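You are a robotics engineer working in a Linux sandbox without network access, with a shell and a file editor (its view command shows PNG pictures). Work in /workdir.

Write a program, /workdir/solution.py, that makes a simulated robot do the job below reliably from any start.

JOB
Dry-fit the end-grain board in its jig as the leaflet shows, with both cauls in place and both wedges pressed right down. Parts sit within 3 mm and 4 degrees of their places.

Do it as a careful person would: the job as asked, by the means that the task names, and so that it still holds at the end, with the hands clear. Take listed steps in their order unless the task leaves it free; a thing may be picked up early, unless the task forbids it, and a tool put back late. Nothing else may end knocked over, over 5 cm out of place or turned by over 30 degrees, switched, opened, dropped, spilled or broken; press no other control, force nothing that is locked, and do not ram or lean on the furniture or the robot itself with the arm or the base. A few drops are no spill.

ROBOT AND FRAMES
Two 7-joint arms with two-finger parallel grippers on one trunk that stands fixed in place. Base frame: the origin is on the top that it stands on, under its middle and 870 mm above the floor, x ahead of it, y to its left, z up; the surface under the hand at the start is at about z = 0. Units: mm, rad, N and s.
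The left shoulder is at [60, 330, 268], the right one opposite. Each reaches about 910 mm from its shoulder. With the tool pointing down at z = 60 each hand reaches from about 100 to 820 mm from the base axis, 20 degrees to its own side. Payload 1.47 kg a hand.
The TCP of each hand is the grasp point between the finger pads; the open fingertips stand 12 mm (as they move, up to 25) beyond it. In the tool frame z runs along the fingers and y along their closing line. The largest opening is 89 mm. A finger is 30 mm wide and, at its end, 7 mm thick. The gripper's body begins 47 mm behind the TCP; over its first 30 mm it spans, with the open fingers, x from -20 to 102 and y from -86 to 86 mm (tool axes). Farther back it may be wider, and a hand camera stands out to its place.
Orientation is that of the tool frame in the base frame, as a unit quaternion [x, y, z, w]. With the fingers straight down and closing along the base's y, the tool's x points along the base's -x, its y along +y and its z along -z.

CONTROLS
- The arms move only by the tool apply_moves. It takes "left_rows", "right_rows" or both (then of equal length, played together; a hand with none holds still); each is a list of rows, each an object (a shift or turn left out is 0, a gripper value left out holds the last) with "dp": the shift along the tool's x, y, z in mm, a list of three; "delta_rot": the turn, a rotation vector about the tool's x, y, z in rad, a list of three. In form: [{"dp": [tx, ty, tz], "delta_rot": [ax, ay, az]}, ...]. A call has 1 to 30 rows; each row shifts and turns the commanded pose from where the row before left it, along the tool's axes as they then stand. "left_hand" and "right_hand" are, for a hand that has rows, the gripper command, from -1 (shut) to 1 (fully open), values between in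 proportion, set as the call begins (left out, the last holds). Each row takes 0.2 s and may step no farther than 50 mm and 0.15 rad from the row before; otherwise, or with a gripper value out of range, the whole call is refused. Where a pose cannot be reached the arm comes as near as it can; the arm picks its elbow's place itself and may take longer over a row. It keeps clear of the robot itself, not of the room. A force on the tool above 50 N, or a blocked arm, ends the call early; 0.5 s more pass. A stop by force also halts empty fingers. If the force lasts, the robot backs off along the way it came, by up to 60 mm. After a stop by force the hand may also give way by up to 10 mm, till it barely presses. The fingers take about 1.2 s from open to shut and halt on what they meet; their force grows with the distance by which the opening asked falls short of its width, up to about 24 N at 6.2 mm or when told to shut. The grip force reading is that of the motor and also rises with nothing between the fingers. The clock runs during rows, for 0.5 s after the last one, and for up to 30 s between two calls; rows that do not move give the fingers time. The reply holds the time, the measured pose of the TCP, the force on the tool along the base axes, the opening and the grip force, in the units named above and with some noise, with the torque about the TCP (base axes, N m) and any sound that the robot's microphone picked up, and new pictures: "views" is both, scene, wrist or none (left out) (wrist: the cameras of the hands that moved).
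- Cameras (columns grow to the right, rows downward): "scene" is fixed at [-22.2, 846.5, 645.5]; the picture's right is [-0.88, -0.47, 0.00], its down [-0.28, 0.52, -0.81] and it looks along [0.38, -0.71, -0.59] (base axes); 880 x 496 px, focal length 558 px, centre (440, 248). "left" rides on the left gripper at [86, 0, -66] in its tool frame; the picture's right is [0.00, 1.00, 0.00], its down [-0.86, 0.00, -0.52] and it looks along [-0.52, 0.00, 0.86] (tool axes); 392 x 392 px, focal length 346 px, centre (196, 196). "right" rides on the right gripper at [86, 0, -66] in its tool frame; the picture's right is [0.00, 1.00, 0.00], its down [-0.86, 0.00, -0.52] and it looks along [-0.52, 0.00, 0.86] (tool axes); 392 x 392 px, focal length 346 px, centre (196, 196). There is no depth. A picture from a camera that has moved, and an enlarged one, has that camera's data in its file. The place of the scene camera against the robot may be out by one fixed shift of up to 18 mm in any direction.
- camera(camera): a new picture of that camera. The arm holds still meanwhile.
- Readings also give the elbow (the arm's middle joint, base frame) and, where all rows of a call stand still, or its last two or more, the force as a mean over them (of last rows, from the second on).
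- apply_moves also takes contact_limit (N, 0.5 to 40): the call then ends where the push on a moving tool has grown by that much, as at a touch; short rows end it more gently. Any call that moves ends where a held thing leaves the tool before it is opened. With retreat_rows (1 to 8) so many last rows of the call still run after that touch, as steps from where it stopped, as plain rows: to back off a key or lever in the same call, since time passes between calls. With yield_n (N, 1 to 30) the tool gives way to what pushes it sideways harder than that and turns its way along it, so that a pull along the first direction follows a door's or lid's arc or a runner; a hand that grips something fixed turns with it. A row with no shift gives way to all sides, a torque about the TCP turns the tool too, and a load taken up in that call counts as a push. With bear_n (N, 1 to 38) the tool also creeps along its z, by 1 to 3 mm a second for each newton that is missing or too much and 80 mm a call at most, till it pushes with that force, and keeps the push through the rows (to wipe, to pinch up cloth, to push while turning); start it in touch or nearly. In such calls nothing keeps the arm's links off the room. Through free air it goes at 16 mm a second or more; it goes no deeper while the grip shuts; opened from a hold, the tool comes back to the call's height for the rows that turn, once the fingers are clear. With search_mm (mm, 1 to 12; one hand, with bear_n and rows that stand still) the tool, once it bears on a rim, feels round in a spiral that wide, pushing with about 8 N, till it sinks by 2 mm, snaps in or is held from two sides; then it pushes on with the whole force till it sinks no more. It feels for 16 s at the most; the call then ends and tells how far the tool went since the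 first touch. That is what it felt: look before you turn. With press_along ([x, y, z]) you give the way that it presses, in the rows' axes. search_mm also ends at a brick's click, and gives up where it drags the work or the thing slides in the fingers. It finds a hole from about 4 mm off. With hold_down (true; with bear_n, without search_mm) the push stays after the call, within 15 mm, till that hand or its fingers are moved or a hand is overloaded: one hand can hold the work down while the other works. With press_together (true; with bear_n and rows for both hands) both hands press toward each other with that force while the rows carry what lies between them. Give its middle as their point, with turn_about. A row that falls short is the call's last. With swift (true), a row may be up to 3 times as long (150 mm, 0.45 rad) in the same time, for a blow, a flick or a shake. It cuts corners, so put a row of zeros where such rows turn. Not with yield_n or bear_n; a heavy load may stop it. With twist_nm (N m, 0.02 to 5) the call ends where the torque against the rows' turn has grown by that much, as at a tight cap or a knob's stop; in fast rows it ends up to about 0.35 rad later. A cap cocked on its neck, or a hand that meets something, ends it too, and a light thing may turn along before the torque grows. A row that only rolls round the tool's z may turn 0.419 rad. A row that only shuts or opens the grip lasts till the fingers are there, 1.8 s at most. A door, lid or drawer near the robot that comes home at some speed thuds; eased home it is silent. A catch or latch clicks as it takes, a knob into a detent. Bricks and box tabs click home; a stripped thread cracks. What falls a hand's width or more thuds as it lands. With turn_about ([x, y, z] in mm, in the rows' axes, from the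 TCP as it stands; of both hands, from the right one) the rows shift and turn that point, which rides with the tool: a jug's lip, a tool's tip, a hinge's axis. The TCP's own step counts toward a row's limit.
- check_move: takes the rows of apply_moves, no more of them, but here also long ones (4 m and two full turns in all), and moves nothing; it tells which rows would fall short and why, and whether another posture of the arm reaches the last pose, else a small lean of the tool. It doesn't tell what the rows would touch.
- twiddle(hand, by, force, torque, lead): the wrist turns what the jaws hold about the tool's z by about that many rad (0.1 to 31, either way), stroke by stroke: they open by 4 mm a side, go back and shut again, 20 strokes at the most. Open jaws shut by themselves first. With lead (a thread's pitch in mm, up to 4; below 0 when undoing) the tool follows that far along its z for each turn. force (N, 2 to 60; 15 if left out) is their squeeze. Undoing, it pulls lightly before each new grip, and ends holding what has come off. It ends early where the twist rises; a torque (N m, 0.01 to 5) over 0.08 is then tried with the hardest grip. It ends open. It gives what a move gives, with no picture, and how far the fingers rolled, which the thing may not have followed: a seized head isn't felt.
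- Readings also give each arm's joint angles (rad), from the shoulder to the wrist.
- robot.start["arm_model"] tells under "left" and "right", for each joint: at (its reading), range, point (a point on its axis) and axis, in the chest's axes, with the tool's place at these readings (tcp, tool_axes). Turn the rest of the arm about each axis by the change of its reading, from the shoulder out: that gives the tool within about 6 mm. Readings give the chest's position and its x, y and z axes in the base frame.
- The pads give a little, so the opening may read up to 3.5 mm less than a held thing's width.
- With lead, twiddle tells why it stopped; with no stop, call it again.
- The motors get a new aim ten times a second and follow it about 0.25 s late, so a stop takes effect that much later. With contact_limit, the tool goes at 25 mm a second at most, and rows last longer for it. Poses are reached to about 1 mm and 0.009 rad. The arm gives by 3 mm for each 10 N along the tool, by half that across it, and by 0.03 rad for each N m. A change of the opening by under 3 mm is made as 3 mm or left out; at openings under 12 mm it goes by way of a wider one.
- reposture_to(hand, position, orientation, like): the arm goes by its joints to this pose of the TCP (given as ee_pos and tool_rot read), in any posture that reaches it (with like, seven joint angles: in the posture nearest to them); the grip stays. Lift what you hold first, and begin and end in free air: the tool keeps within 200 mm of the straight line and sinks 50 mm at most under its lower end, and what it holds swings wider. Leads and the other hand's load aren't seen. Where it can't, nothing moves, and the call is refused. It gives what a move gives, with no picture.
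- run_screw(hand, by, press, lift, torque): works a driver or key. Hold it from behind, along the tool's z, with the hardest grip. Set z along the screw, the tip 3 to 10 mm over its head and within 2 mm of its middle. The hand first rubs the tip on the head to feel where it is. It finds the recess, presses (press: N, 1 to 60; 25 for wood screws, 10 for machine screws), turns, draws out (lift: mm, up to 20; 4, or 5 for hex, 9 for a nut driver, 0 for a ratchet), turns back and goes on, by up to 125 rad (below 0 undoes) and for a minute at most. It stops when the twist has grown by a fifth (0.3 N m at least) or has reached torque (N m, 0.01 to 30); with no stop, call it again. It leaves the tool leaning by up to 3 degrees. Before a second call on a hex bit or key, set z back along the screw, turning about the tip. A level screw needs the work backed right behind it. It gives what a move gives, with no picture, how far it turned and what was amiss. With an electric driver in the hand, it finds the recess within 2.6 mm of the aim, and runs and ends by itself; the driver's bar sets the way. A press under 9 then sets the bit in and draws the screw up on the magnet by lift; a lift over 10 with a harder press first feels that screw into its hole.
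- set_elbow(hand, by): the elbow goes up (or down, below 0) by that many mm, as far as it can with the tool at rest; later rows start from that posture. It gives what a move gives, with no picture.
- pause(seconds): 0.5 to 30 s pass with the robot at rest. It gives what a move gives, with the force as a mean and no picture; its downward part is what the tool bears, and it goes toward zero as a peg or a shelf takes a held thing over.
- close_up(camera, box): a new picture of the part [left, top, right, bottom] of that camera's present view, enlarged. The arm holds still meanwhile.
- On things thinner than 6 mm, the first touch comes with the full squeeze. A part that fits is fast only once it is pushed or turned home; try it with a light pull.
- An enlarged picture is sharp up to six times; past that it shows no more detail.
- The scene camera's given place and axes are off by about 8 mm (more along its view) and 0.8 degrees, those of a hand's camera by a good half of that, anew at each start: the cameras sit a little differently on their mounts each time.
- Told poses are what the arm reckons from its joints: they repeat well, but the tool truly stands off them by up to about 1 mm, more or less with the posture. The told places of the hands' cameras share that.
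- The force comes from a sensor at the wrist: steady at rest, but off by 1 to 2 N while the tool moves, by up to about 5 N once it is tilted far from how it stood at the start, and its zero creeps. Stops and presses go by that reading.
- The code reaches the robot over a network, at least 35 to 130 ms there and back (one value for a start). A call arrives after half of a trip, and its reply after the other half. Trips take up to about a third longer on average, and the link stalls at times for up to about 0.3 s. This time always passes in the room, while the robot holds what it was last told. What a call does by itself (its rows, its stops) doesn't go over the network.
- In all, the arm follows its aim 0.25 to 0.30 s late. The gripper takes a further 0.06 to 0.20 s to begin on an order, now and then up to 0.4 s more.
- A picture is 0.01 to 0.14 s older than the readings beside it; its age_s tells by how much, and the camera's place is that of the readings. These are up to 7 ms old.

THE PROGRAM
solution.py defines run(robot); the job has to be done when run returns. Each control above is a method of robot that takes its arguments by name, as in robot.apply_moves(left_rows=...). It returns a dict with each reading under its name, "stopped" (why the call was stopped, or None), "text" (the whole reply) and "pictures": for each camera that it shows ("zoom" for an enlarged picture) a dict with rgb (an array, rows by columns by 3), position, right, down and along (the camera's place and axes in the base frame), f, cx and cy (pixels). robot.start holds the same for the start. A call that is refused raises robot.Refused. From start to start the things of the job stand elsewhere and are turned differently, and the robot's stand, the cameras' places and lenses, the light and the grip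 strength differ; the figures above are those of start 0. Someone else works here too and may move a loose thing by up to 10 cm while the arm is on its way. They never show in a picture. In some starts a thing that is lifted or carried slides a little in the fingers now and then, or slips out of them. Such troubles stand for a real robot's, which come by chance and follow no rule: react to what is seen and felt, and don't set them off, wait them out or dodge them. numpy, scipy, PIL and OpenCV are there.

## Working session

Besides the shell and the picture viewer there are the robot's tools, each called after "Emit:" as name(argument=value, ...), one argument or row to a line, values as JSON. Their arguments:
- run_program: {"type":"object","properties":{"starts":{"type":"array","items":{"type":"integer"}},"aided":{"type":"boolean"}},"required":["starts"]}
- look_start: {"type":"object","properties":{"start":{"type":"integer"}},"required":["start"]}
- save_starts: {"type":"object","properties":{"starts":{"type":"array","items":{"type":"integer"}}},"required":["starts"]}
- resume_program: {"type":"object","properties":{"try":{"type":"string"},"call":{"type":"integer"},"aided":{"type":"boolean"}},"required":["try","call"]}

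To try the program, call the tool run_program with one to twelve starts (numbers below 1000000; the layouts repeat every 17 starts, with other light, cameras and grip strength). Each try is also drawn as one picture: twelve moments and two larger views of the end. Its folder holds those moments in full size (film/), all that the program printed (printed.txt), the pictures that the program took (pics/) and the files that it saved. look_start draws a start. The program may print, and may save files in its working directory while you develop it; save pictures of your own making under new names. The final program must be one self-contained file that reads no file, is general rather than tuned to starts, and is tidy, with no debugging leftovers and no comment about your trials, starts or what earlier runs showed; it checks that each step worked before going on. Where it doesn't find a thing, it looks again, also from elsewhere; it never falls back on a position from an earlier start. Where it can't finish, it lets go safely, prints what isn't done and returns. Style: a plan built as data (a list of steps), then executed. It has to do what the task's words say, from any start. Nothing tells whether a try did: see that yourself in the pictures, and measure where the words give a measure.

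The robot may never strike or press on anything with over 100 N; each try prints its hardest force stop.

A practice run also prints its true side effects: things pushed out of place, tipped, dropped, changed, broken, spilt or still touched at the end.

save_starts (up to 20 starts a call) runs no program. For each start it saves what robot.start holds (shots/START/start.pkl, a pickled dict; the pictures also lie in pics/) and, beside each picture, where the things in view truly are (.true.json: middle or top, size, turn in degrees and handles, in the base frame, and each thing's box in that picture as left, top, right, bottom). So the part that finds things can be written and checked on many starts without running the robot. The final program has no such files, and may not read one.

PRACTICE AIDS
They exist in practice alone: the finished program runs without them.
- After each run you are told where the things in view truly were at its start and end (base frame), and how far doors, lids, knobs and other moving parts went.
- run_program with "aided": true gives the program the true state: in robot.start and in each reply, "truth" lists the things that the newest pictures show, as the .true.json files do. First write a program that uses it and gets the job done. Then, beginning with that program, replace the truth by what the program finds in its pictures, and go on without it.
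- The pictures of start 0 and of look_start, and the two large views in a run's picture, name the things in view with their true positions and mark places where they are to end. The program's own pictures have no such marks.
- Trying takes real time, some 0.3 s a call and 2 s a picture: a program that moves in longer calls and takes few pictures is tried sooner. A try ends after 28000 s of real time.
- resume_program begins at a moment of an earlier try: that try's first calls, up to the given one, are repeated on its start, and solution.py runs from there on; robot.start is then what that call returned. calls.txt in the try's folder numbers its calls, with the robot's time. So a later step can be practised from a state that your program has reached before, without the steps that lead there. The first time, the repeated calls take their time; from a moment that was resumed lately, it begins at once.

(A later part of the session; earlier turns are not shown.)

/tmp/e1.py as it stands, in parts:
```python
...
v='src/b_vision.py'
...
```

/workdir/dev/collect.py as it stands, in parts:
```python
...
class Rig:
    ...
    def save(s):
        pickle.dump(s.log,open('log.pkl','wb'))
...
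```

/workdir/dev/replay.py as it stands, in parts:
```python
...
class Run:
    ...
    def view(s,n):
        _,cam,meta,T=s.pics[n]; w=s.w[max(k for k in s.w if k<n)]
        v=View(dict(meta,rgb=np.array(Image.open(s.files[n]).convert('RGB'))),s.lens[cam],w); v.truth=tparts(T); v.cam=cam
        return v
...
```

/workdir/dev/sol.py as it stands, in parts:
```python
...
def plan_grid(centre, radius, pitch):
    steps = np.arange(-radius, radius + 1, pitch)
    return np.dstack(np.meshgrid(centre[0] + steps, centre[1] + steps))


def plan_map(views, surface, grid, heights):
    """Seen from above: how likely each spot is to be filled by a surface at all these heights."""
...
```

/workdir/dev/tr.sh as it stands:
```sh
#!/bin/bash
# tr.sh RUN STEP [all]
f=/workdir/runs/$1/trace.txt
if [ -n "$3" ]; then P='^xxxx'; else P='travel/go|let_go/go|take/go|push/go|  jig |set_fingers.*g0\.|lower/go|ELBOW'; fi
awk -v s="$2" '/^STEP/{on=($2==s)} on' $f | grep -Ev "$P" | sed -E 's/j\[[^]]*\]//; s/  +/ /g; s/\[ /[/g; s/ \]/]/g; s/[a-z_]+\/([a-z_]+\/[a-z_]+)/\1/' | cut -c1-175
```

View /tmp/m5.png

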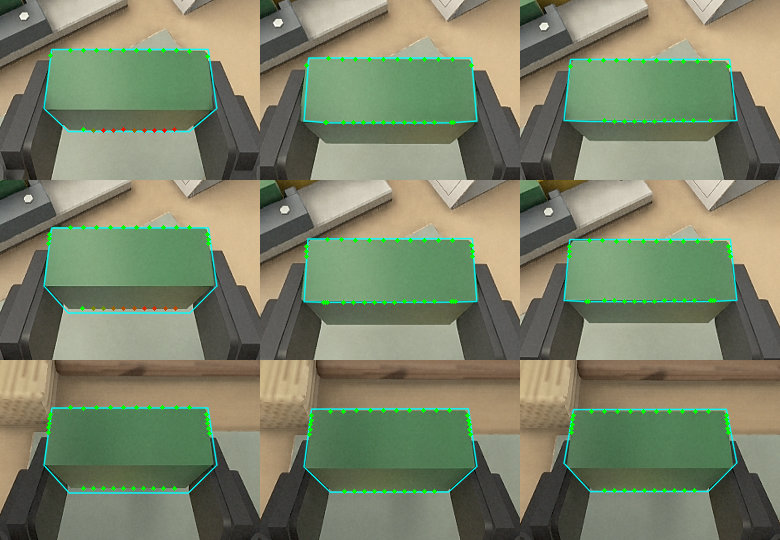

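```bash
cd /workdir && dev/tr.sh 014_start8 9 | grep -Ev "^ (purp|mapl|cher|pada|caul|wedg)|TEXT" | head -34; echo; grep -B7 "in the way of the fingers" runs/014_start9/trace.txt | grep -Ev "set_fingers" | sed -E 's/  +/ /g' | cut -c1-170; grep -A22 "in the way of the fingers" runs/014_start9/trace.txt | grep "^  *purp" | cut -c1-150;  grep -B12 "in the way of the cherry" runs/014_start9/trace.txt | grep -Ev "jig \[|lower/go" | sed -E 's/j\[[^]]*\]//; s/  +/ /g' | cut -c1-170;  grep -B6 "fell short$" runs/014_start11/trace.txt | sed -E 's/  +/ /g' | cut -c1-200
```

```text
STEP 9 walnut call 285 t436
 plan cpu 0.2 left waln [423.7 80.1 23.] y90.8 t0 s0.98 grip [-0. 0. 31.4] w36/50 pick [-89.2 -0. -0.] put [326.8 -204.1 34.] [0. -0. -0.]
 @288 take: waln [423.5 79.7 23.] y91.0 t0 s0.99 | true [424.0, 80.0, 23.0] y-89.0 t0 err [-0.5 -0.3 0.]
 .291 t444 take/feel l n8 [423. 79.7 54.4] F[-0.3 0. 0.2] w50.0 g0.1 
 .292 t445 take/set_fingers l n1 [423.2 79.6 54.5] F[-0.1 0.1 0.3] w36.0 g27.6 
 .293 t448 carry/go l n15 [351.8 -130.3 118.3] F[0. 0.3 0.] w0.0 g22.3 row 11 (left hand): the held thing left the tool 
Looking again: stopped in row 11 (left hand): the held thing left the tool; the commanded pose is now the measured one
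 @302 scan [351.8 -130.3 118.3] 290 cpu 1.5
 plan cpu 0.1 left waln [353.1 78.7 23.] y91.0 t0 s0.96 grip [26. 0. 31.4] w36/50 pick [-89. -0. -0.] put [326.8 -204.1 34.] [0. -0. -0.]
 @305 take: waln [353.5 78.8 23.] y91.0 t0 s0.99 | true [354.0, 79.0, 23.0] y-89.0 t0 err [-0.5 -0.2 0.]
 .308 t466 take/feel l n8 [352.1 105. 54.3] F[-0.2 -0.1 0.2] w50.0 g0.0 
 .309 t468 take/set_fingers l n1 [352.6 104.7 54.6] F[-0.2 0. 0.3] w36.0 g27.6 
 .310 t471 carry/go l n15 [293.3 -225.7 119.8] F[-0.3 1. 3.] w36.0 g27.6 
 @311 look_in_hand: waln [319.6 -225.5 89.3] y-179.8 t2 s0.79 | true [320.0, -226.0, 89.0] y0.0 t1 err [-0.4 0.5 0.3]
 .313 t474 lower/feel l n19 [292.9 -223.6 105.6] F[-0.4 0. -0.7] w36.0 g28.0 row 5 (left hand): TOUCH 
 .314 t475 carry/go l n3 [294. -224. 118.3] F[0. -0.1 -0.7] w36.0 g28.1 
 @315 look_in_hand: waln [322.1 -223.3 86.] y179.9 t2 s0.58 | true [321.0, -224.0, 95.0] y0.0 t14 err [1.1 0.7 -9.]
 @315 look_in_hand: waln [320.8 -223.5 95.7] y179.7 t14 s0.86 | true [321.0, -224.0, 95.0] y0.0 t14 err [-0.2 0.5 0.7]
 .317 t478 lower/feel l n19 [298.4 -224.1 99.] F[0. -0.1 -0.5] w36.0 g27.7 row 6 (left hand): TOUCH 
Looking again: something is in the way of the walnut
 .318 t482 carry/go l n14 [352. 99.7 114.6] F[-0.2 -0.1 -0.6] w36.0 g27.6 
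 @319 look_in_hand: waln [352.7 79. 86.4] y91.3 t0 s0.98 | true [353.0, 79.0, 86.0] y-88.0 t1 err [-0.3 -0. 0.4]
 .321 t487 lower/feel l n27 [353. 98.9 51.8] F[0.1 0.1 0.3] w36.0 g28.1 row 19 (left hand): TOUCH 
 @333 scan [298.4 -224.1 99.] 290 cpu 3.3
 waln [338.2 -220.5 37.6] y-21.1 t89 s0.87 | true [338.0, -221.0, 38.0] y-21.0 t90 err [0.2 0.5 -0.4]
 plan cpu 1.6 None
 plan cpu 1.6 None
 plan cpu 0.2 right waln [338.2 -220.5 37.6] y-21.1 t89 s0.87 grip [12.3 -32.4 0.] w28/42 pick [-20.9 -28.6 0.6] put [220.2 -546.6 63.] [-120. 60.2 -0.]
 @347 take: waln [337.2 -221.3 38.2] y-21.0 t90 s0.98 | true [338.0, -221.0, 38.0] y-21.0 t90 err [-0.8 -0.3 0.2]
 .350 t527 take/feel r n8 [349.5 -226.5 70.9] F[0.4 0.6 -0.2] w41.6 g0.1 
 .351 t528 take/set_fingers r n1 [349.7 -226.4 70.9] F[0.2 0.7 -0.2] w28.0 g28.3 
 .352 t534 carry/go r n21 [236.5 -518.1 162.6] F[0.6 0.1 -1.] w28.0 g28.0 
 @354 look_in_hand: waln [219.1 -547.9 151.1] y13.4 t90 s0.90 | true [219.0, -547.0, 150.0] y-27.0 t89 err [0.1 -0.9 1.1]
 .356 t537 lower/feel r n2 [236.3 -517.3 153.] F[0.2 0.3 -0.8] w28.0 g27.6 

 .93 t169 use/travel/go l n13 [329.7 499.4 300.6] F[-0.2 -0.4 -0.3] w88.8 g0.0 j[-0. -0.6 -0.4 2.3 -0.2 1.4 -0.3] 
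 plan cpu 0.0 right purp [ 266.3 -267.8 23. ] y52.8 t0 s0.98 grip [ 0. 0. 22.4] w36/44 pick [52.8 0. -0. ] put [399. -4.4 34. ] [-0.4 0. -0. ]
 .95 t172 take/travel/go r n9 [ 265.5 -267.4 100.8] F[-0.6 -0.2 0.5] w88.8 g0.1 j[ 0.3 -0.8 -0. 3.1 -0. 0.9 -0.6] 
 @96 take: purp [ 266.2 -267.5 23. ] y52.0 t0 s0.99 | true [266.0, -268.0, 23.0] y52.0 t0 err [0.2 0.5 0. ]
 .97 t174 fetch/take/go r n2 [ 266.5 -268. 75.4] F[-0.2 0. 1. ] w43.9 g0.0 j[ 0.3 -0.7 -0. 3.1 -0. 0.7 -0.6] 
 .99 t176 fetch/take/feel r n8 [ 266.9 -267.9 60.1] F[-0.6 0.2 1.5] w44.4 g0.3 j[ 0.3 -0.6 -0.1 3.1 -0. 0.6 -0.6] row 5 (right hand): TOUCH 
Looking again: something is in the way of the fingers at the purpleheart
      purp [ 242.1 -328.6   23. ] y75.3 t0 s0.98 | true [242.0, -329.0, 23.0] y-104.0 t0 err [0.1 0.4 0. ]
      purp [ 279.5 -240.4   23. ] y53.8 t0 s0.98 | true [279.0, -241.0, 23.0] y54.0 t0 err [0.5 0.6 0. ]
 .291 t458 bring_into_jig/lower/feel r n21 [344.9 13.2 64.3] F[-0.6 -0.7 1.9] w36.1 g28.1 row 15 (right hand): TOUCH 
 .292 t459 bring_into_jig/carry/go r n4 [345.8 12.2 124. ] F[-0.3 -0.6 0.1] w36.1 g28.0 
 @293 look_in_hand: cher [338.5 12.5 99.2] y-0.4 t0 s0.67 | true [338.0, 12.0, 99.0] y0.0 t0 err [0.5 0.5 0.2]
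 @293 look_in_hand: cher [338.7 12.5 99.4] y-0.4 t0 s0.67 | true [338.0, 12.0, 99.0] y0.0 t0 err [0.7 0.5 0.4]
 @293 look_in_hand: cher [338.3 12.5 99.1] y-0.5 t0 s0.67 | true [338.0, 12.0, 99.0] y0.0 t0 err [0.3 0.5 0.1]
 @293 look_in_hand: cher [338.3 12.5 99. ] y-0.4 t0 s0.67 | true [338.0, 12.0, 99.0] y0.0 t0 err [0.3 0.5 0. ]
 @293 look_in_hand: cher [338.8 12.5 91.7] y-0.4 t16 s0.46 | true [338.0, 12.0, 99.0] y0.0 t0 err [ 0.8 0.5 -7.3]
 @293 look_in_hand: cher [338.1 12.5 98.9] y-0.5 t1 s0.66 | true [338.0, 12.0, 99.0] y0.0 t0 err [ 0.1 0.5 -0.1]
 .295 t464 bring_into_jig/lower/feel r n21 [345.8 13.5 64.4] F[-0.2 -0.5 1.8] w36.1 g28.0 row 15 (right hand): TOUCH 
Looking again: something is in the way of the cherry
 .196 t311 take/travel/go l n26 [194.5 403.7 99.3] F[-0.5 0.4 -0.5] w88.9 g0.1 j[-0.7 -0.9 -0.1 3.1 0.1 1.2 0.8] 
 @197 take: pada [194.8 395.5 23. ] y4.9 t0 s0.99 | true [195.0, 396.0, 23.0] y5.0 t0 err [-0.2 -0.5 0. ]
 .198 t312 fetch/take/go l n2 [194.6 402.4 74.2] F[-0.5 0.1 -0.5] w55.4 g0.1 j[-0.8 -0.9 0. 3.2 0.3 1. 0.7] 
 .199 t313 fetch/take/set_fingers l n1 [194.7 402.4 74.3] F[-0.3 0.4 -0.5] w55.4 g0.1 j[-0.8 -0.9 0. 3.2 0.3 1. 0.7] 
 .200 t314 fetch/take/feel l n7 [194.7 403. 61.2] F[-0.6 0. -0.7] w55.4 g0.0 j[-1. -0.8 0.3 3.2 0.5 1. 0.5] 
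 TEXT ["left hand out of reach, approached as far as the arm can: row 4 (row 4: the arm would meet the robot's body; short by 5.0 mm and 0.0 rad)"]
Looking again: the left arm fell short
```

```bash
cd /workdir && export OMP_NUM_THREADS=1 OPENBLAS_NUM_THREADS=1 && dev/tr.sh 014_start9 7 | grep -E "plan|take:|scan|^ cher|Look|take/set|carry" | cut -c1-150; grep -h "plan cpu.*pada" runs/014_start11/trace.txt; cat > dev/t6.py <<'P'
from replay import *
ims=[]
for d,n,kind in (('runs/014_start8',302,'walnut'),('runs/014_start9',None,'cherry')):
    R=Run(d); n=n or [int(x) for x in re.findall(r'@(\d+) scan',R.txt) if 250<int(x)<290][0]
    views=[R.view(k) for k in sorted(R.pics) if k<=n][-3:]
    c=np.array(re.search(rf'@{n} scan \[(.*?)\]',R.txt).group(1).split(),float)
    pm=plan_map(views,kind,plan_grid(c,145,2),[31])
    ims.append(np.hstack([v.rgb.astype(np.uint8) for v in views]+[cv2.resize(np.dstack([(pm*255).astype(np.uint8)]*3),(392,392))]))
Image.fromarray(np.vstack(ims)).resize((1176,588)).save('/tmp/m6.png')
P
python3 dev/t6.py
```

```text
 plan cpu 0.0 right cher [184.8 -227.6 23.] y36.2 t0 s0.98 grip [7.2 0. 24.3] w36/50 pick [36.2 -17.2 -0.] put [345.4 33.1 34.] [-0.4 -17.2 -0.]
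 @283 take: cher [184.2 -227.7 23.] y36.3 t0 s0.99 | true [184.0, -228.0, 23.0] y36.0 t0 err [0.2 0.3 0.]
 .287 t450 take/set_fingers r n1 [190.2 -223.5 47.6] F[-0.4 -0.9 1.4] w36.1 g28.2 
 .288 t453 carry/go r n13 [345.2 12.6 123.2] F[-0.3 -0.4 0.4] w36.1 g27.5 
 .292 t459 carry/go r n4 [345.8 12.2 124.] F[-0.3 -0.6 0.1] w36.1 g28.0 
Looking again: something is in the way of the cherry
 .296 t467 carry/go r n12 [189.9 -224.2 124.7] F[-0.3 -0.4 0.3] w36.1 g27.7 
 @312 scan [345.8 13.5 64.4] 290 cpu 2.0
 plan cpu 0.0 right cher [184. -228.1 23.] y-143.5 t0 s1.00 grip [-7.2 0. 24.3] w36/50 pick [36.5 -17.3 -0.1] put [345.2 32.3 34.] [-0.4 -17.2 -0.]
 @315 take: cher [184.6 -228.4 23.] y-143.4 t0 s0.99 | true [184.0, -229.0, 23.0] y37.0 t0 err [0.6 0.6 -0.]
 .319 t498 take/set_fingers r n1 [190.5 -223.5 47.6] F[-0.3 -0.7 0.8] w36.1 g27.9 
 .320 t502 carry/go r n13 [344.6 13. 123.] F[-0.2 -0.5 0.3] w36.1 g27.9 
  plan cpu 0.0 left pada [195.2 396.   23. ] y4.9 t0 s0.92 grip [-0.   7.2 21.3] w36/56 pick [ 94.9 -17.2  -0. ] put [326.  17.  34.] [-90.3 -17.2  -0. ]
  plan cpu 0.0 left pada [194.9 395.5  23. ] y5.1 t0 s0.98 grip [ 0.  12.1 19.2] w36/56 pick [ 95.1 -29.8  -0. ] put [294.4 379.6  23. ] [ 60.  -29.8  -0. ]
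  plan cpu 0.0 left pada [294.4 380.3  22.8] y150.0 t0 s1.00 grip [-0.   0.  22.4] w36/56 pick [-30.    0.3  -0. ] put [326.  17.  34.] [-90.3  -0.   -0. ]Traceback (most recent call last):
  File "/workdir/dev/t6.py", line 4, in <module>
    R=Run(d); n=n or [int(x) for x in re.findall(r'@(\d+) scan',R.txt) if 250<int(x)<290][0]
                     ~~~~~~~~~~~~~~~~~~~~~~~~~~~~~~~~~~~~~~~~~~~~~~~~~~~~~~~~~~~~~~~~~~~~^^^
IndexError: list index out of range
```

View /tmp/m6.png

```text
The path /tmp/m6.png does not exist. Please provide a valid path.
```

```bash
cd /workdir && wc -l src/*.py && cat build.sh
```

```text
  142 src/a_geometry.py
  477 src/b_vision.py
  156 src/c_arm.py
  176 src/d_bench.py
  162 src/e_grips.py
  242 src/f_handling.py
  170 src/g_job.py
 1525 total
#!/bin/bash
cd /workdir
cat src/*.py > solution.py
cp solution.py dev/sol.py
for extra in "$@"; do cat dev/$extra.py >> solution.py; done
python3 -m py_compile solution.py
```

```bash
cd /workdir && cat src/a_geometry.py src/c_arm.py
```

```text
"""Dry-fit the end-grain board in its jig: thirteen blocks, two cauls, two wedges.

Everything is found with the hand cameras, which are first calibrated on the jig.
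Lengths are in mm, angles in rad, and poses are 4 x 4 matrices.
"""
import contextlib
import copy
import itertools
import math
from dataclasses import dataclass
from functools import cached_property

import cv2
import numpy as np
from scipy.spatial.transform import Rotation

QUARTER = math.pi / 2
inverse = np.linalg.inv
norm = np.linalg.norm


# ---------------------------------------------------------------- geometry

def shift(x=0.0, y=0.0, z=0.0):
    pose = np.eye(4)
    pose[:3, 3] = x, y, z
    return pose


def turn(x=0.0, y=0.0, z=0.0):
    pose = np.eye(4)
    pose[:3, :3] = cv2.Rodrigues(np.array([x, y, z], float))[0]
    return pose


def twist(six):
    return shift(*six[:3]) @ turn(*six[3:6])


def moved(pose, points):
    return np.asarray(points, float) @ pose[:3, :3].T + pose[:3, 3]


def place(pose):
    return pose[:3, 3].copy()


def attitude(pose):
    return shift(*-place(pose)) @ pose


def rotation_vector(pose):
    return Rotation.from_matrix(pose[:3, :3]).as_rotvec()


def bearing(vector):
    return math.atan2(vector[1], vector[0])


def wrapped(angle, period=math.tau):
    return (angle + period / 2) % period - period / 2


def tilt(pose):
    return math.acos(np.clip(pose[2, 2], -1, 1))


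def box(xs, ys, zs):
    """A solid: its eight corners, with x changing slowest and z fastest."""
    return np.array(list(itertools.product(xs, ys, zs)), float)


def brick(length, width, height):
    return box((-0.5, 0.5), (-0.5, 0.5), (-0.5, 0.5)) * (length, width, height)


def tapered(foot, top):
    """The solid with the foot of one box and the top of another."""
    solid = foot.copy()
    solid[1::2] = top[1::2]
    return solid


def separations(solids, others):
    """The gap between each solid and each of the others, and the direction across that gap."""
    first, second = np.broadcast_arrays(np.asarray(solids)[:, None], np.asarray(others)[None])
    own, their = (solid[..., [4, 2, 1], :] - solid[..., :1, :] for solid in (first, second))
    crossed = [np.cross(own, np.roll(their, k, axis=2)) for k in range(3)]
    axes = np.concatenate([own, their, *crossed], axis=2) + 1e-6
    axes /= norm(axes, axis=3, keepdims=True)
    axes = np.concatenate([axes, -axes], axis=2)
    gaps = (axes @ second.swapaxes(2, 3)).min(axis=3) - (axes @ first.swapaxes(2, 3)).max(axis=3)
    return gaps.max(axis=2), np.take_along_axis(axes, gaps.argmax(axis=2)[..., None, None], 2)[:, :, 0]


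def clearance(solids, pose, others):
    """The least gap between solids at a pose and other solids, counted up to 20 mm."""
    solids, others = moved(pose, solids), np.asarray(others)
    apart = np.maximum(others.min(axis=1) - solids.max(axis=1)[:, None],
                       solids.min(axis=1)[:, None] - others.max(axis=1)).max(axis=2)
    near = apart < 20
    if not near.any():
        return 20.0
    return min(20.0, separations(solids[near.any(axis=1)], others[near.any(axis=0)])[0].min())


# ---------------------------------------------------------------- the kit

CELL = 36.0
BOARD = 5 * CELL
BLOCK_HEIGHT = 28.0
EDGE_RADIUS = 2.0
MAT_TOP = 9.0
JIG_FLOOR = 20.0

# A part's x runs along its length. The wedge's upright face looks toward -y.
SOLIDS = {
    "purpleheart": brick(36, 36, 28),
    "padauk": brick(36, 36, 28),
    "maple": brick(72, 36, 28),
    "cherry": brick(72, 36, 28),
    "walnut": brick(108, 36, 28),
    "caul": brick(168, 16, 26),
    "wedge": tapered(box((-27, 27), (-10, 4.8), (-23, 23)), brick(54, 20, 46)),
}

# The jig's frame has its origin on the floor in the corner of the two fences.
# Its x runs down the leaflet's view from above, and its y to the right in that view.
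JIG_HALF = [
    tapered(box((-20, 0), (-20, 210), (0, 14)), box((-18.8, -1.2), (-18.8, 208.8), (0, 14))),
    tapered(box((210.6, 235), (52, 128), (0, 24)), box((214, 234), (53, 127), (0, 24))),
    tapered(box((204, 214), (52, 60.5), (0, 20)), box((205, 214), (53, 59.5), (0, 20))),
    tapered(box((204, 214), (119.5, 128), (0, 20)), box((205, 214), (120.5, 127), (0, 20))),
]
JIG_RAILS = JIG_HALF + [solid[:, [1, 0, 2]] for solid in JIG_HALF]
JIG_PLATE = box((-20, 235), (-20, 235), (-JIG_FLOOR, 0))
JIG_MIDDLE = (107.5, 107.5, 0.0)

# The room that the leaflet takes up where it stands behind the jig, leaning back.
LEAFLET = moved(shift(-52, 57, -JIG_FLOOR) @ turn(y=-0.42), box((-60, 0), (-220, 220), (0, 300)))


# ---------------------------------------------------------------- the arms

WRIST = (0, 0, -250)
# The knuckles, the camera and the wrist, in the tool's frame.
HAND_BODY = [box((-20, 20), (-86, 86), (-77, -47)), box((0, 115), (-25, 25), (-130, -47)),
             box((-45, 45), (-70, 70), (-300, -77))]


class Trouble(Exception):
    """Something did not go as it was meant to."""


def pointing_down(heading, lean=0.0, bank=0.0):
    """Fingers down with the camera toward a heading. A lean tips the fingers that way."""
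    return turn(z=heading) @ turn(x=math.pi) @ turn(x=bank, y=lean)


def tool_angles(pose):
    """The heading, lean and bank of the tool."""
    down = -pose[2, :3]
    bank, lean = np.array([down[1], -down[0]]) / np.sinc(math.acos(min(down[2], 1)) / math.pi)
    return np.array([bearing((pose @ turn(x=-bank, y=-lean))[:, 0]), lean, bank])


def hand_solids(opening):
    """The whole hand in the tool's frame."""
    link = box((-16, 16), (opening / 2, opening / 2 + 32), (-47, finger_reach(opening) - 35))
    return [*finger_solids(opening), link, link * (1, -1, 1), *HAND_BODY]


def rows_between(poses):
    steps = [inverse(a) @ b for a, b in zip(poses, poses[1:])]
    return [{"dp": place(step).tolist(), "delta_rot": rotation_vector(step).tolist()} for step in steps]


class Arm:
    """One arm with its hand and its camera."""

    def __init__(self, robot, name):
        self.robot, self.name = robot, name
        self.side = 1 if name == "left" else -1
        self.reading = robot.start
        self.shoulder = np.add(robot.start["chest position"], robot.start["arm_model"][name]["point"][0])
        self.lens = Lens(inverse(self.pose) @ camera_pose(robot.start["pictures"][name]))
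        self.rest = shift(330, self.side * 500, 300) @ pointing_down(0)
        self.jig = None

    @property
    def pose(self):
        rotation = Rotation.from_quat(self.reading[f"{self.name}_tool_rot"])
        return shift(*self.reading[f"{self.name}_ee_pos"]) @ turn(*rotation.as_rotvec())

    @property
    def opening(self):
        return self.reading[f"{self.name}_grip_width"]

    def outward(self, point):
        """The level way from the shoulder to a point."""
        return (point - self.shoulder)[:2]

    def roll(self, pose):
        """About how far the wrist has to roll from the middle of its range for a pose."""
        return wrapped(tool_angles(pose)[0] - bearing(self.outward(place(pose))))

    def strain(self, pose):
        """0 for a pose that is easily reached, and over 1 for one that is not worth asking for."""
        wrist = norm(self.outward(moved(pose, WRIST)))
        trailing = norm(self.outward(place(pose))) - wrist
        return max((self.roll(pose) / 2.95) ** 4, (230 - wrist) / 70, (wrist - 700) / 120,
                   (trailing - 125) / 40)

    def path(self, goals, step=45.0, swing=0.14, start=None):
        """Poses that lead through the goals, within the wrist's range and off the arm's own foot."""
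        poses = [self.pose if start is None else start]
        last_joint = self.side * self.reading[f"{self.name}_joint angles"][6] if start is None else 0
        roll = last_joint + wrapped(self.roll(poses[0]) - last_joint)
        for goal in goals:
            ends = poses[-1], goal
            first, last = (np.r_[place(pose), tool_angles(pose)] for pose in ends)
            change = last - first
            change[3] = wrapped(change[3])
            spin = change[3] - wrapped(bearing(self.outward(last[:3])) - bearing(self.outward(first[:3])))
            roll += spin
            if abs(spin) > 0.3:
                change[3] += wrapped(roll) - roll
                roll = wrapped(roll)
            count = math.ceil(max(norm(change[:3]) / step, norm(change[3:]) / swing, 1))
            least = [min(200, norm(self.outward(place(pose)))) for pose in ends]
            for share in np.arange(1, count + 1) / count:
                state = first + share * change
                out = self.outward(state[:3])
                state[:2] += out * max(0, np.interp(share, (0, 1), least) / norm(out) - 1)
                poses.append(shift(*state[:3]) @ pointing_down(*state[3:]))
        return poses

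    def reaches(self, *goals):
        rows = rows_between(self.path(goals, 160, 0.8))
        try:
            return "fall short" not in self.robot.check_move(**{f"{self.name}_rows": rows})["text"]
        except self.robot.Refused:
            return False

    def play(self, rows, opening=None, **options):
        """Play any number of rows; tells why they were stopped, or None."""
        if opening is not None:
            options[f"{self.name}_hand"] = float(np.clip(2 * opening / WIDE_OPEN - 1, -1, 1))
        for end in reversed(range(len(rows), 0, -30)):
            options[f"{self.name}_rows"] = rows[max(0, end - 30):end]
            self.reading = self.robot.apply_moves(**options)
            if self.reading["stopped"]:
                return self.reading["stopped"]
        return None

    def go(self, *goals, step=45.0, opening=None):
        """Move through free air."""
        for waypoints in (goals, goals[-1:]):
            stopped = self.play(rows_between(self.path(waypoints, step)) + [{}], opening)
            if stopped:
                raise Trouble(stopped)
            self.raise_elbow()
            if norm(place(self.pose) - place(goals[-1])) < 5:
                return
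        raise Trouble(f"the {self.name} arm fell short")

    def raise_elbow(self):
        """Work near the arm's foot swings the elbow aside, where it uses up the shoulder's range."""
        out = self.outward(moved(self.pose, WRIST))
        elbow = self.outward(self.reading[f"{self.name}_elbow"])
        if norm(out) > 260 and abs(elbow @ (out[1], -out[0])) > 110 * norm(out):
            with contextlib.suppress(self.robot.Refused):
                self.reading = self.robot.set_elbow(hand=self.name, by=150)

    def feel(self, goal, force=5.0, creep=0.0):
        """Move straight toward a pose, very slowly for its last `creep` mm; tells of a touch."""
        way = place(goal) - place(self.pose)
        near = shift(*-way * min(1, creep / max(norm(way), 1e-6))) @ goal
        count = math.ceil(norm(place(goal) - place(near)) / 1.2)
        poses = self.path([near], 5, 0.06)
        poses += [shift(*(place(goal) - place(near)) * (i + 1) / count) @ near for i in range(count)]
        stopped = self.play(rows_between(poses) + [{}], contact_limit=force)
        if not stopped and norm(place(self.pose) - place(goal)) > 5:
            raise Trouble(f"the {self.name} arm fell short")
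        return bool(stopped)

    def set_fingers(self, opening):
        self.play([{}], opening)

    def look(self):
        return View(self.robot.camera(camera=self.name)["pictures"][self.name], self.lens, self.opening)

    def viewpoint(self, spot, distance, heading, lean):
        """The tool's pose that has a spot in the middle of the camera's picture."""
        facing = pointing_down(heading, lean)
        return shift(*spot - moved(facing @ self.lens.mount, (0, 0, distance))) @ facing
```

```bash
cd /workdir && cat src/d_bench.py src/e_grips.py
```

```text
# ---------------------------------------------------------------- knowing the bench

# Ways to look at a spot, as (wrist roll, lean); the first three that can be reached are used.
SCAN_ANGLES = [(-1.1, 0.2), (0, 0.4), (1.1, 0.2), (0.5, -0.1), (-0.5, -0.1), (2, 0.2), (-2, 0.2), (0, 0.7)]
# Views of the jig that calibrate a camera, as (spot in the jig, distance, heading, lean).
CALIBRATION_VIEWS = [(JIG_MIDDLE, 380, -2.97, 0.1), (JIG_MIDDLE, 380, -0.17, 0.35),
                     (JIG_MIDDLE, 300, 1.4, 0.1), ((197, 87, 0), 190, 0, 0)]
FAR, NEAR = 450, 290
# The mats lie this far to either side of the jig's middle; with it they fill the work area.
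MAT_DISTANCE = 300
WORK_AREA = (165, 465)
# Where to look for a part that is missing, as (ahead, aside, distance) from the jig's middle.
SEARCH = [(0, 300, FAR), (0, 0, FAR), (0, -300, FAR),
          *itertools.product((-100, 100), (200, 400, 0, -200, -400), [NEAR])]


class Bench:
    """Where everything is, and the arm that is at work among it."""

    def __init__(self, robot):
        self.arms = [Arm(robot, "right"), Arm(robot, "left")]
        self.arm = None
        self.loose = []
        self.fitted = {}
        self.held = None
        self.setbacks = 0

    def use(self, arm):
        """Only one arm works at a time, while the other waits at its side."""
        if self.arm not in (None, arm):
            self.travel(self.arm.rest)
        self.arm = arm
        return arm

    def arm_for(self, spot):
        right, left = self.arms
        return left if spot[1] > self.middle[1] else right

    def solids(self, arm, but=None):
        """The jig and every part, in the frame in which an arm sees them."""
        fitted = [moved(pose, SOLIDS[step.kind]) for step, pose in self.fitted.items() if step is not but]
        return [*moved(arm.jig, [JIG_PLATE, *JIG_RAILS, *fitted]),
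                *(part.solid for part in self.loose if part is not but)]

    def obstacles(self, arm, but=None, ground=MAT_TOP):
        top = box((0, 900), (-900, 900), (ground - 50, ground))
        return [*self.solids(arm, but), moved(arm.jig, LEAFLET), top]

    @property
    def middle(self):
        return moved(self.arm.jig, JIG_MIDDLE)

    def in_work_area(self, spot):
        return (np.abs(spot - self.middle)[:2] < WORK_AREA).all()

    def ground_at(self, spot):
        """The height of what a part would lie on at a spot: the board, the jig or a mat."""
        inside = moved(inverse(self.arm.jig), (*spot[:2], JIG_FLOOR))[:2]
        solids = [JIG_PLATE, *(moved(pose, SOLIDS[step.kind]) for step, pose in self.fitted.items())]
        return max((JIG_FLOOR + solid[:, 2].max() for solid in solids
                    if (solid[:, :2].min(axis=0) < inside).all() and (inside < solid[:, :2].max(axis=0)).all()),
                   default=MAT_TOP)

    def route(self, arm, start, goal, load=(), but=None):
        """Waypoints up from one pose, over the parts and clear of the leaflet, to above another."""
        solids = [*hand_solids(CELL), *load]
        top = np.max(self.solids(arm, but), axis=(0, 1))[2] + 10

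        def lack(pose):
            return max(0, top - moved(pose, solids)[..., 2].min())

        ends = [shift(z=lack(pose)) @ pose for pose in (start, goal)]
        between = arm.path(ends[1:], start=ends[0])
        ends = [shift(z=max(map(lack, between))) @ pose for pose in ends]
        gaps = [clearance(solids, pose, [moved(arm.jig, LEAFLET)]) for pose in between]
        if min(gaps) >= min(gaps[0], gaps[-1], 10):
            return ends
        pulls = [JIG_MIDDLE[0] - (inverse(arm.jig) @ pose)[0, 3] for pose in ends]
        return [ends[0], *(shift(*arm.jig[:3, 0] * max(0, pull)) @ pose for pull, pose in zip(pulls, ends)),
                ends[1]]

    def travel(self, goal, opening=WIDE_OPEN):
        rise, *rest = self.route(self.arm, self.arm.pose, goal)
        if rise[2, 3] > self.arm.pose[2, 3] + 8:
            self.arm.go(rise)
        self.arm.go(*rest, goal, opening=opening)

    def can_visit(self, pose):
        arm = self.arm
        return (arm.strain(pose) < 1 and clearance(hand_solids(WIDE_OPEN), pose, self.obstacles(arm)) > 8
                and arm.reaches(*self.route(arm, arm.pose, pose), pose))

    def spread_arms(self):
        for arm in reversed(self.arms):
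            x, y, z = place(arm.pose)
            arm.go(shift(x - 30, y, max(z, 350)) @ attitude(arm.pose), shift(z=50) @ arm.rest)

    def sight_jig(self, arm):
        """Find the jig with an arm's camera, and calibrate that camera on it."""
        self.use(arm)
        for spot in ((310, 0, 0), (310, -150, 0), (310, 150, 0), (250, 0, 0)):
            arm.go(arm.viewpoint(np.add(spot, (0, 0, JIG_FLOOR)), 480, -arm.side * QUARTER, 0.545))
            views = [arm.look()]
            rough = find_jig(views[0])
            if rough is None:
                continue
            for point, distance, heading, lean in CALIBRATION_VIEWS:
                arm.go(arm.viewpoint(moved(rough, point), distance, arm.side * heading, lean))
                views.append(arm.look())
            arm.jig = calibrate(views, rough)
            if agreement(views, JIG_RAILS, "rail", arm.jig) > 0.4:
                return
        raise Trouble("the jig was not found")

    def views_of(self, spot, distance):
        arm, views = self.arm, []
        spot = np.array([*spot[:2], JIG_FLOOR])
        for roll, lean in SCAN_ANGLES:
            pose = arm.viewpoint(spot, distance, bearing(arm.outward(spot)) + arm.side * roll, lean)
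            if len(views) < 3 and self.can_visit(pose):
                self.travel(pose)
                views.append(arm.look())
        if not views:
            raise Trouble("there is no view of a place")
        return views

    def scan(self, spot, distance):
        """Look at the bench around a spot from several sides, and renew what is known of it."""
        views, radius = self.views_of(spot, distance), distance // 2
        self.loose = [part for part in self.loose
                      if np.abs(place(part.pose) - spot)[:2].max() > 0.7 * radius]
        known = self.loose + [Part(step.kind, self.arm.jig @ pose) for step, pose in self.fitted.items()]
        found = [part for kind in SOLIDS for part in find_parts(
            views, kind, spot, radius, self.ground_at, [part.solid for part in known if part.kind == kind])]
        for part in sorted(found, key=lambda part: -part.score):
            part.seen_near = distance == NEAR
            if clearance([SOLIDS[part.kind]], part.pose, self.solids(self.arm)) > -8:
                self.loose.append(part)

    def sure_of(self, part):
        """Off the work area there are other wooden things, which may look somewhat like a part."""
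        needed = 0.45 if self.in_work_area(place(part.pose)) else 0.62 if part.upright else 0.75
        return part.score > needed and (part.upright or part.seen_near)

    def find(self, kind):
        """The loose parts of a kind, the best seen first. If none is known, they are searched for."""
        search = [(self.middle + (ahead, self.arm.side * aside, 0), distance)
                  for ahead, aside, distance in SEARCH]
        while True:
            parts = sorted((part for part in self.loose if part.kind == kind), key=lambda part: -part.score)
            if any(map(self.sure_of, parts)):
                return list(filter(self.sure_of, parts))
            glimpses = [(place(part.pose), NEAR) for part in parts if not part.seen_near]
            if not glimpses and not search:
                return []
            spot, distance = (glimpses or search).pop(0)
            self.use(self.arm_for(spot))
            self.scan(spot, distance)

    def mat_of(self, arm):
        return self.middle + (0, arm.side * MAT_DISTANCE, 0)

    def survey(self):
        self.spread_arms()
        for arm in self.arms:
            self.sight_jig(arm)
            self.scan(self.mat_of(arm), FAR)

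    def resight(self, view, load=()):
        """Correct the jig's pose by what a near view shows of its rails."""
        arm = self.arm
        bare = view.past([*self.solids(arm)[1 + len(JIG_RAILS):], *load])
        bare.clear = cv2.erode(bare.clear, np.ones((13, 13), np.uint8))
        arm.jig = adjust([bare], JIG_RAILS, "rail", lambda d, jig=arm.jig: jig @ shift(*d), (1, 1), (4, 3, 2), 24)


# ---------------------------------------------------------------- choosing grips

# How far the fingertips reach down a part's sides, the best first.
GRIP_DEPTHS = {"caul": (10, 8), "wedge": (16, 12, 8), "block": (16, 13, 10.5, 7)}
GRIP_LEANS = (0, -0.3, 0.3, -0.52)
GRIP_OFFSETS = (0, 7, -7, 14, -14, 26, -26, 42, -42, 72, -72)
FINGER_EDGE = 15.0
FINGER_ROOM = 20.0
END_ROOM = 8.0
RELEASE = 5.0
HOVER = 55.0
WEDGE_FORCE = 35.0


@dataclass
class Move:
    """How a part is taken, and where it goes. The grip is the tool's pose in the part's frame."""
    arm: Arm
    part: Part
    grip: np.ndarray
    width: float
    opening: float = WIDE_OPEN
    goal: np.ndarray = None

    @property
    def pick(self):
        return self.part.pose @ self.grip

    @property
    def load(self):
        return [moved(inverse(self.grip), SOLIDS[self.part.kind])]


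def backed_off(pose, distance):
    """The pose raised as nearly straight up as it can be without moving along the closing line."""
    up = pose[2, :3] * (1, 0, 1)
    return pose @ shift(*up * distance / norm(up))


def comfortable(pose):
    if pose[2, 2] > 0:
        return False
    _, lean, bank = tool_angles(pose)
    return -0.65 < lean < 1.15 and abs(bank) < 0.7


def takings(arm, part):
    """All ways in which an arm might take a part, each with a measure of how poor it is."""
    depths = GRIP_DEPTHS.get(part.kind, GRIP_DEPTHS["block"])
    best_offset = 14 if part.kind == "caul" else 0    # keeps one end of a caul in the camera's view
    for facing, lean in itertools.product(SQUARE_TURNS, GRIP_LEANS):
        length, width, height = size_of(part.kind) @ np.abs(facing[:3, :3])
        held = part.pose @ facing @ turn(y=lean)
        if width > WIDE_OPEN - 12 or not comfortable(held):
            continue
        awkward = 2 * abs(lean) + 4 * (1 + held[2, 2]) + 2 * max(0, arm.strain(held)) + width / 20
        for (rank, depth), offset in itertools.product(enumerate(depths), GRIP_OFFSETS):
            if abs(offset) <= max(7, length / 2 - 10):
                grip = facing @ shift(offset, 0, depth - height / 2) @ turn(y=lean) @ shift(z=-finger_reach(width))
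                yield awkward + 0.5 * rank ** 1.5 + abs(offset - best_offset) / 12, Move(arm, part, grip, width)


def jig_axis(jig, direction):
    """The jig's level axis that is nearest to a direction; it points away from a fence."""
    return jig[:3, np.abs(direction[:3] @ jig[:3, :2]).argmax()]


def plain_stations(move):
    return [move.goal @ move.grip]


def block_stations(move):
    """A block comes down with room for the inner finger, and then slides endways into line."""
    home = move.goal @ move.grip
    along, across = (jig_axis(move.arm.jig, home[:, axis]) for axis in (0, 1))
    beside = shift(*across * FINGER_ROOM) @ home
    return [shift(*along * END_ROOM) @ beside, beside]


def caul_stations(move):
    """A caul goes down its slot until the fingers are just over the board, and then up to the board."""
    home = move.goal @ move.grip
    tips = moved(inverse(move.arm.jig) @ home, finger_solids(move.width))[..., 2].min()
    against = shift(z=BLOCK_HEIGHT + 1.5 - tips) @ home
    return [shift(*jig_axis(move.arm.jig, home[:, 1]) * 4.5) @ against, against]


def wedge_stations(move):
    """A wedge is started in the middle of its slot, and then goes down along the caul."""
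    home = move.goal @ move.grip
    outward = jig_axis(move.arm.jig, move.goal[:, 1])
    return [shift(*1.2 * outward) @ shift(z=18) @ home, shift(z=2) @ home]


def plan_move(bench, parts, places, stations_of):
    """The best way to bring one of some parts to one of the places given for each arm, or None."""
    variety = np.random.default_rng(bench.setbacks)    # a way that keeps failing is not repeated
    options = []
    for part in parts:
        arm = bench.arm_for(place(part.pose))
        handicap = 2 * (1 - part.score) + 0.5 * (arm is not bench.arm)
        options += [(cost + handicap + variety.uniform(0, max(0, bench.setbacks - 1)), move)
                    for cost, move in takings(arm, part)]
    options.sort(key=lambda option: option[0])
    beyond_reach = set()
    for (pick_strain, margin), put_strain in itertools.product(((0.6, 3.0), (1.0, 1.0)), (0.3, 1.0)):
        for _, move in options:
            if move.arm.strain(move.pick) > pick_strain or not fit_fingers(bench, move, margin):
                continue
            for move.goal in goals_for(move, places(move.arm), put_strain):
                stations = stations_of(move)
                key = move.part, *np.round([move.pick[:3, 0], stations[0][:3, 0]], 1).ravel()
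                if key in beyond_reach or not has_room(bench, move, stations):
                    continue
                if within_reach(bench, move, stations):
                    return move
                beyond_reach.add(key)
    return None


def over_known_ground(bench, pose):
    """A hand that leans far carries its wrist low, so that has to stay over the work area."""
    return pose[2, 2] < -0.75 or bench.in_work_area(moved(pose, WRIST))


def fit_fingers(bench, move, margin):
    """Choose how far to open the fingers, if they have room around the part at all."""
    others = bench.obstacles(move.arm, move.part, min(MAT_TOP, move.part.solid[:, 2].min()))
    if (not over_known_ground(bench, move.pick) or clearance(HAND_BODY, np.eye(4), move.load) < 3
            or clearance(finger_solids(move.width), move.pick, others) < margin):
        return False
    for play in (10, 7, 4):
        move.opening = min(move.width + 2 * play, WIDE_OPEN)
        gaps = (clearance(hand_solids(move.opening), backed_off(move.pick, height), others)
                for height in (0, 15, 30, HOVER))
        if all(gap >= max(margin, play - 4) for gap in gaps):
            return True
    return False


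def goals_for(move, places, most_strain):
    """The poses in which the part could be left at these places, the easiest for the arm first."""
    turns = [like for like in LIKENESSES[move.part.kind] if comfortable(places[0] @ like @ move.grip)]
    goals = [(move.arm.strain(spot @ like @ move.grip), spot @ like) for spot in places for like in turns]
    return [goal for strain, goal in sorted(goals, key=lambda option: option[0]) if strain <= most_strain]


def has_room(bench, move, stations):
    into_jig = len(stations) > 1
    if into_jig and stations[0][2, 2] > -0.9 or not over_known_ground(bench, stations[0]):
        return False
    others = bench.obstacles(move.arm, move.part)
    return all(clearance(hand_solids(move.width + RELEASE), pose, others) > 0.5
               and clearance(move.load, pose, others) > -2.5 for pose in stations)


def within_reach(bench, move, stations):
    arm, hover = bench.use(move.arm), backed_off(move.pick, HOVER)
    return arm.reaches(*bench.route(arm, arm.pose, hover)[1:], move.pick,
                       *bench.route(arm, move.pick, stations[0], move.load, move.part), stations[0])
```

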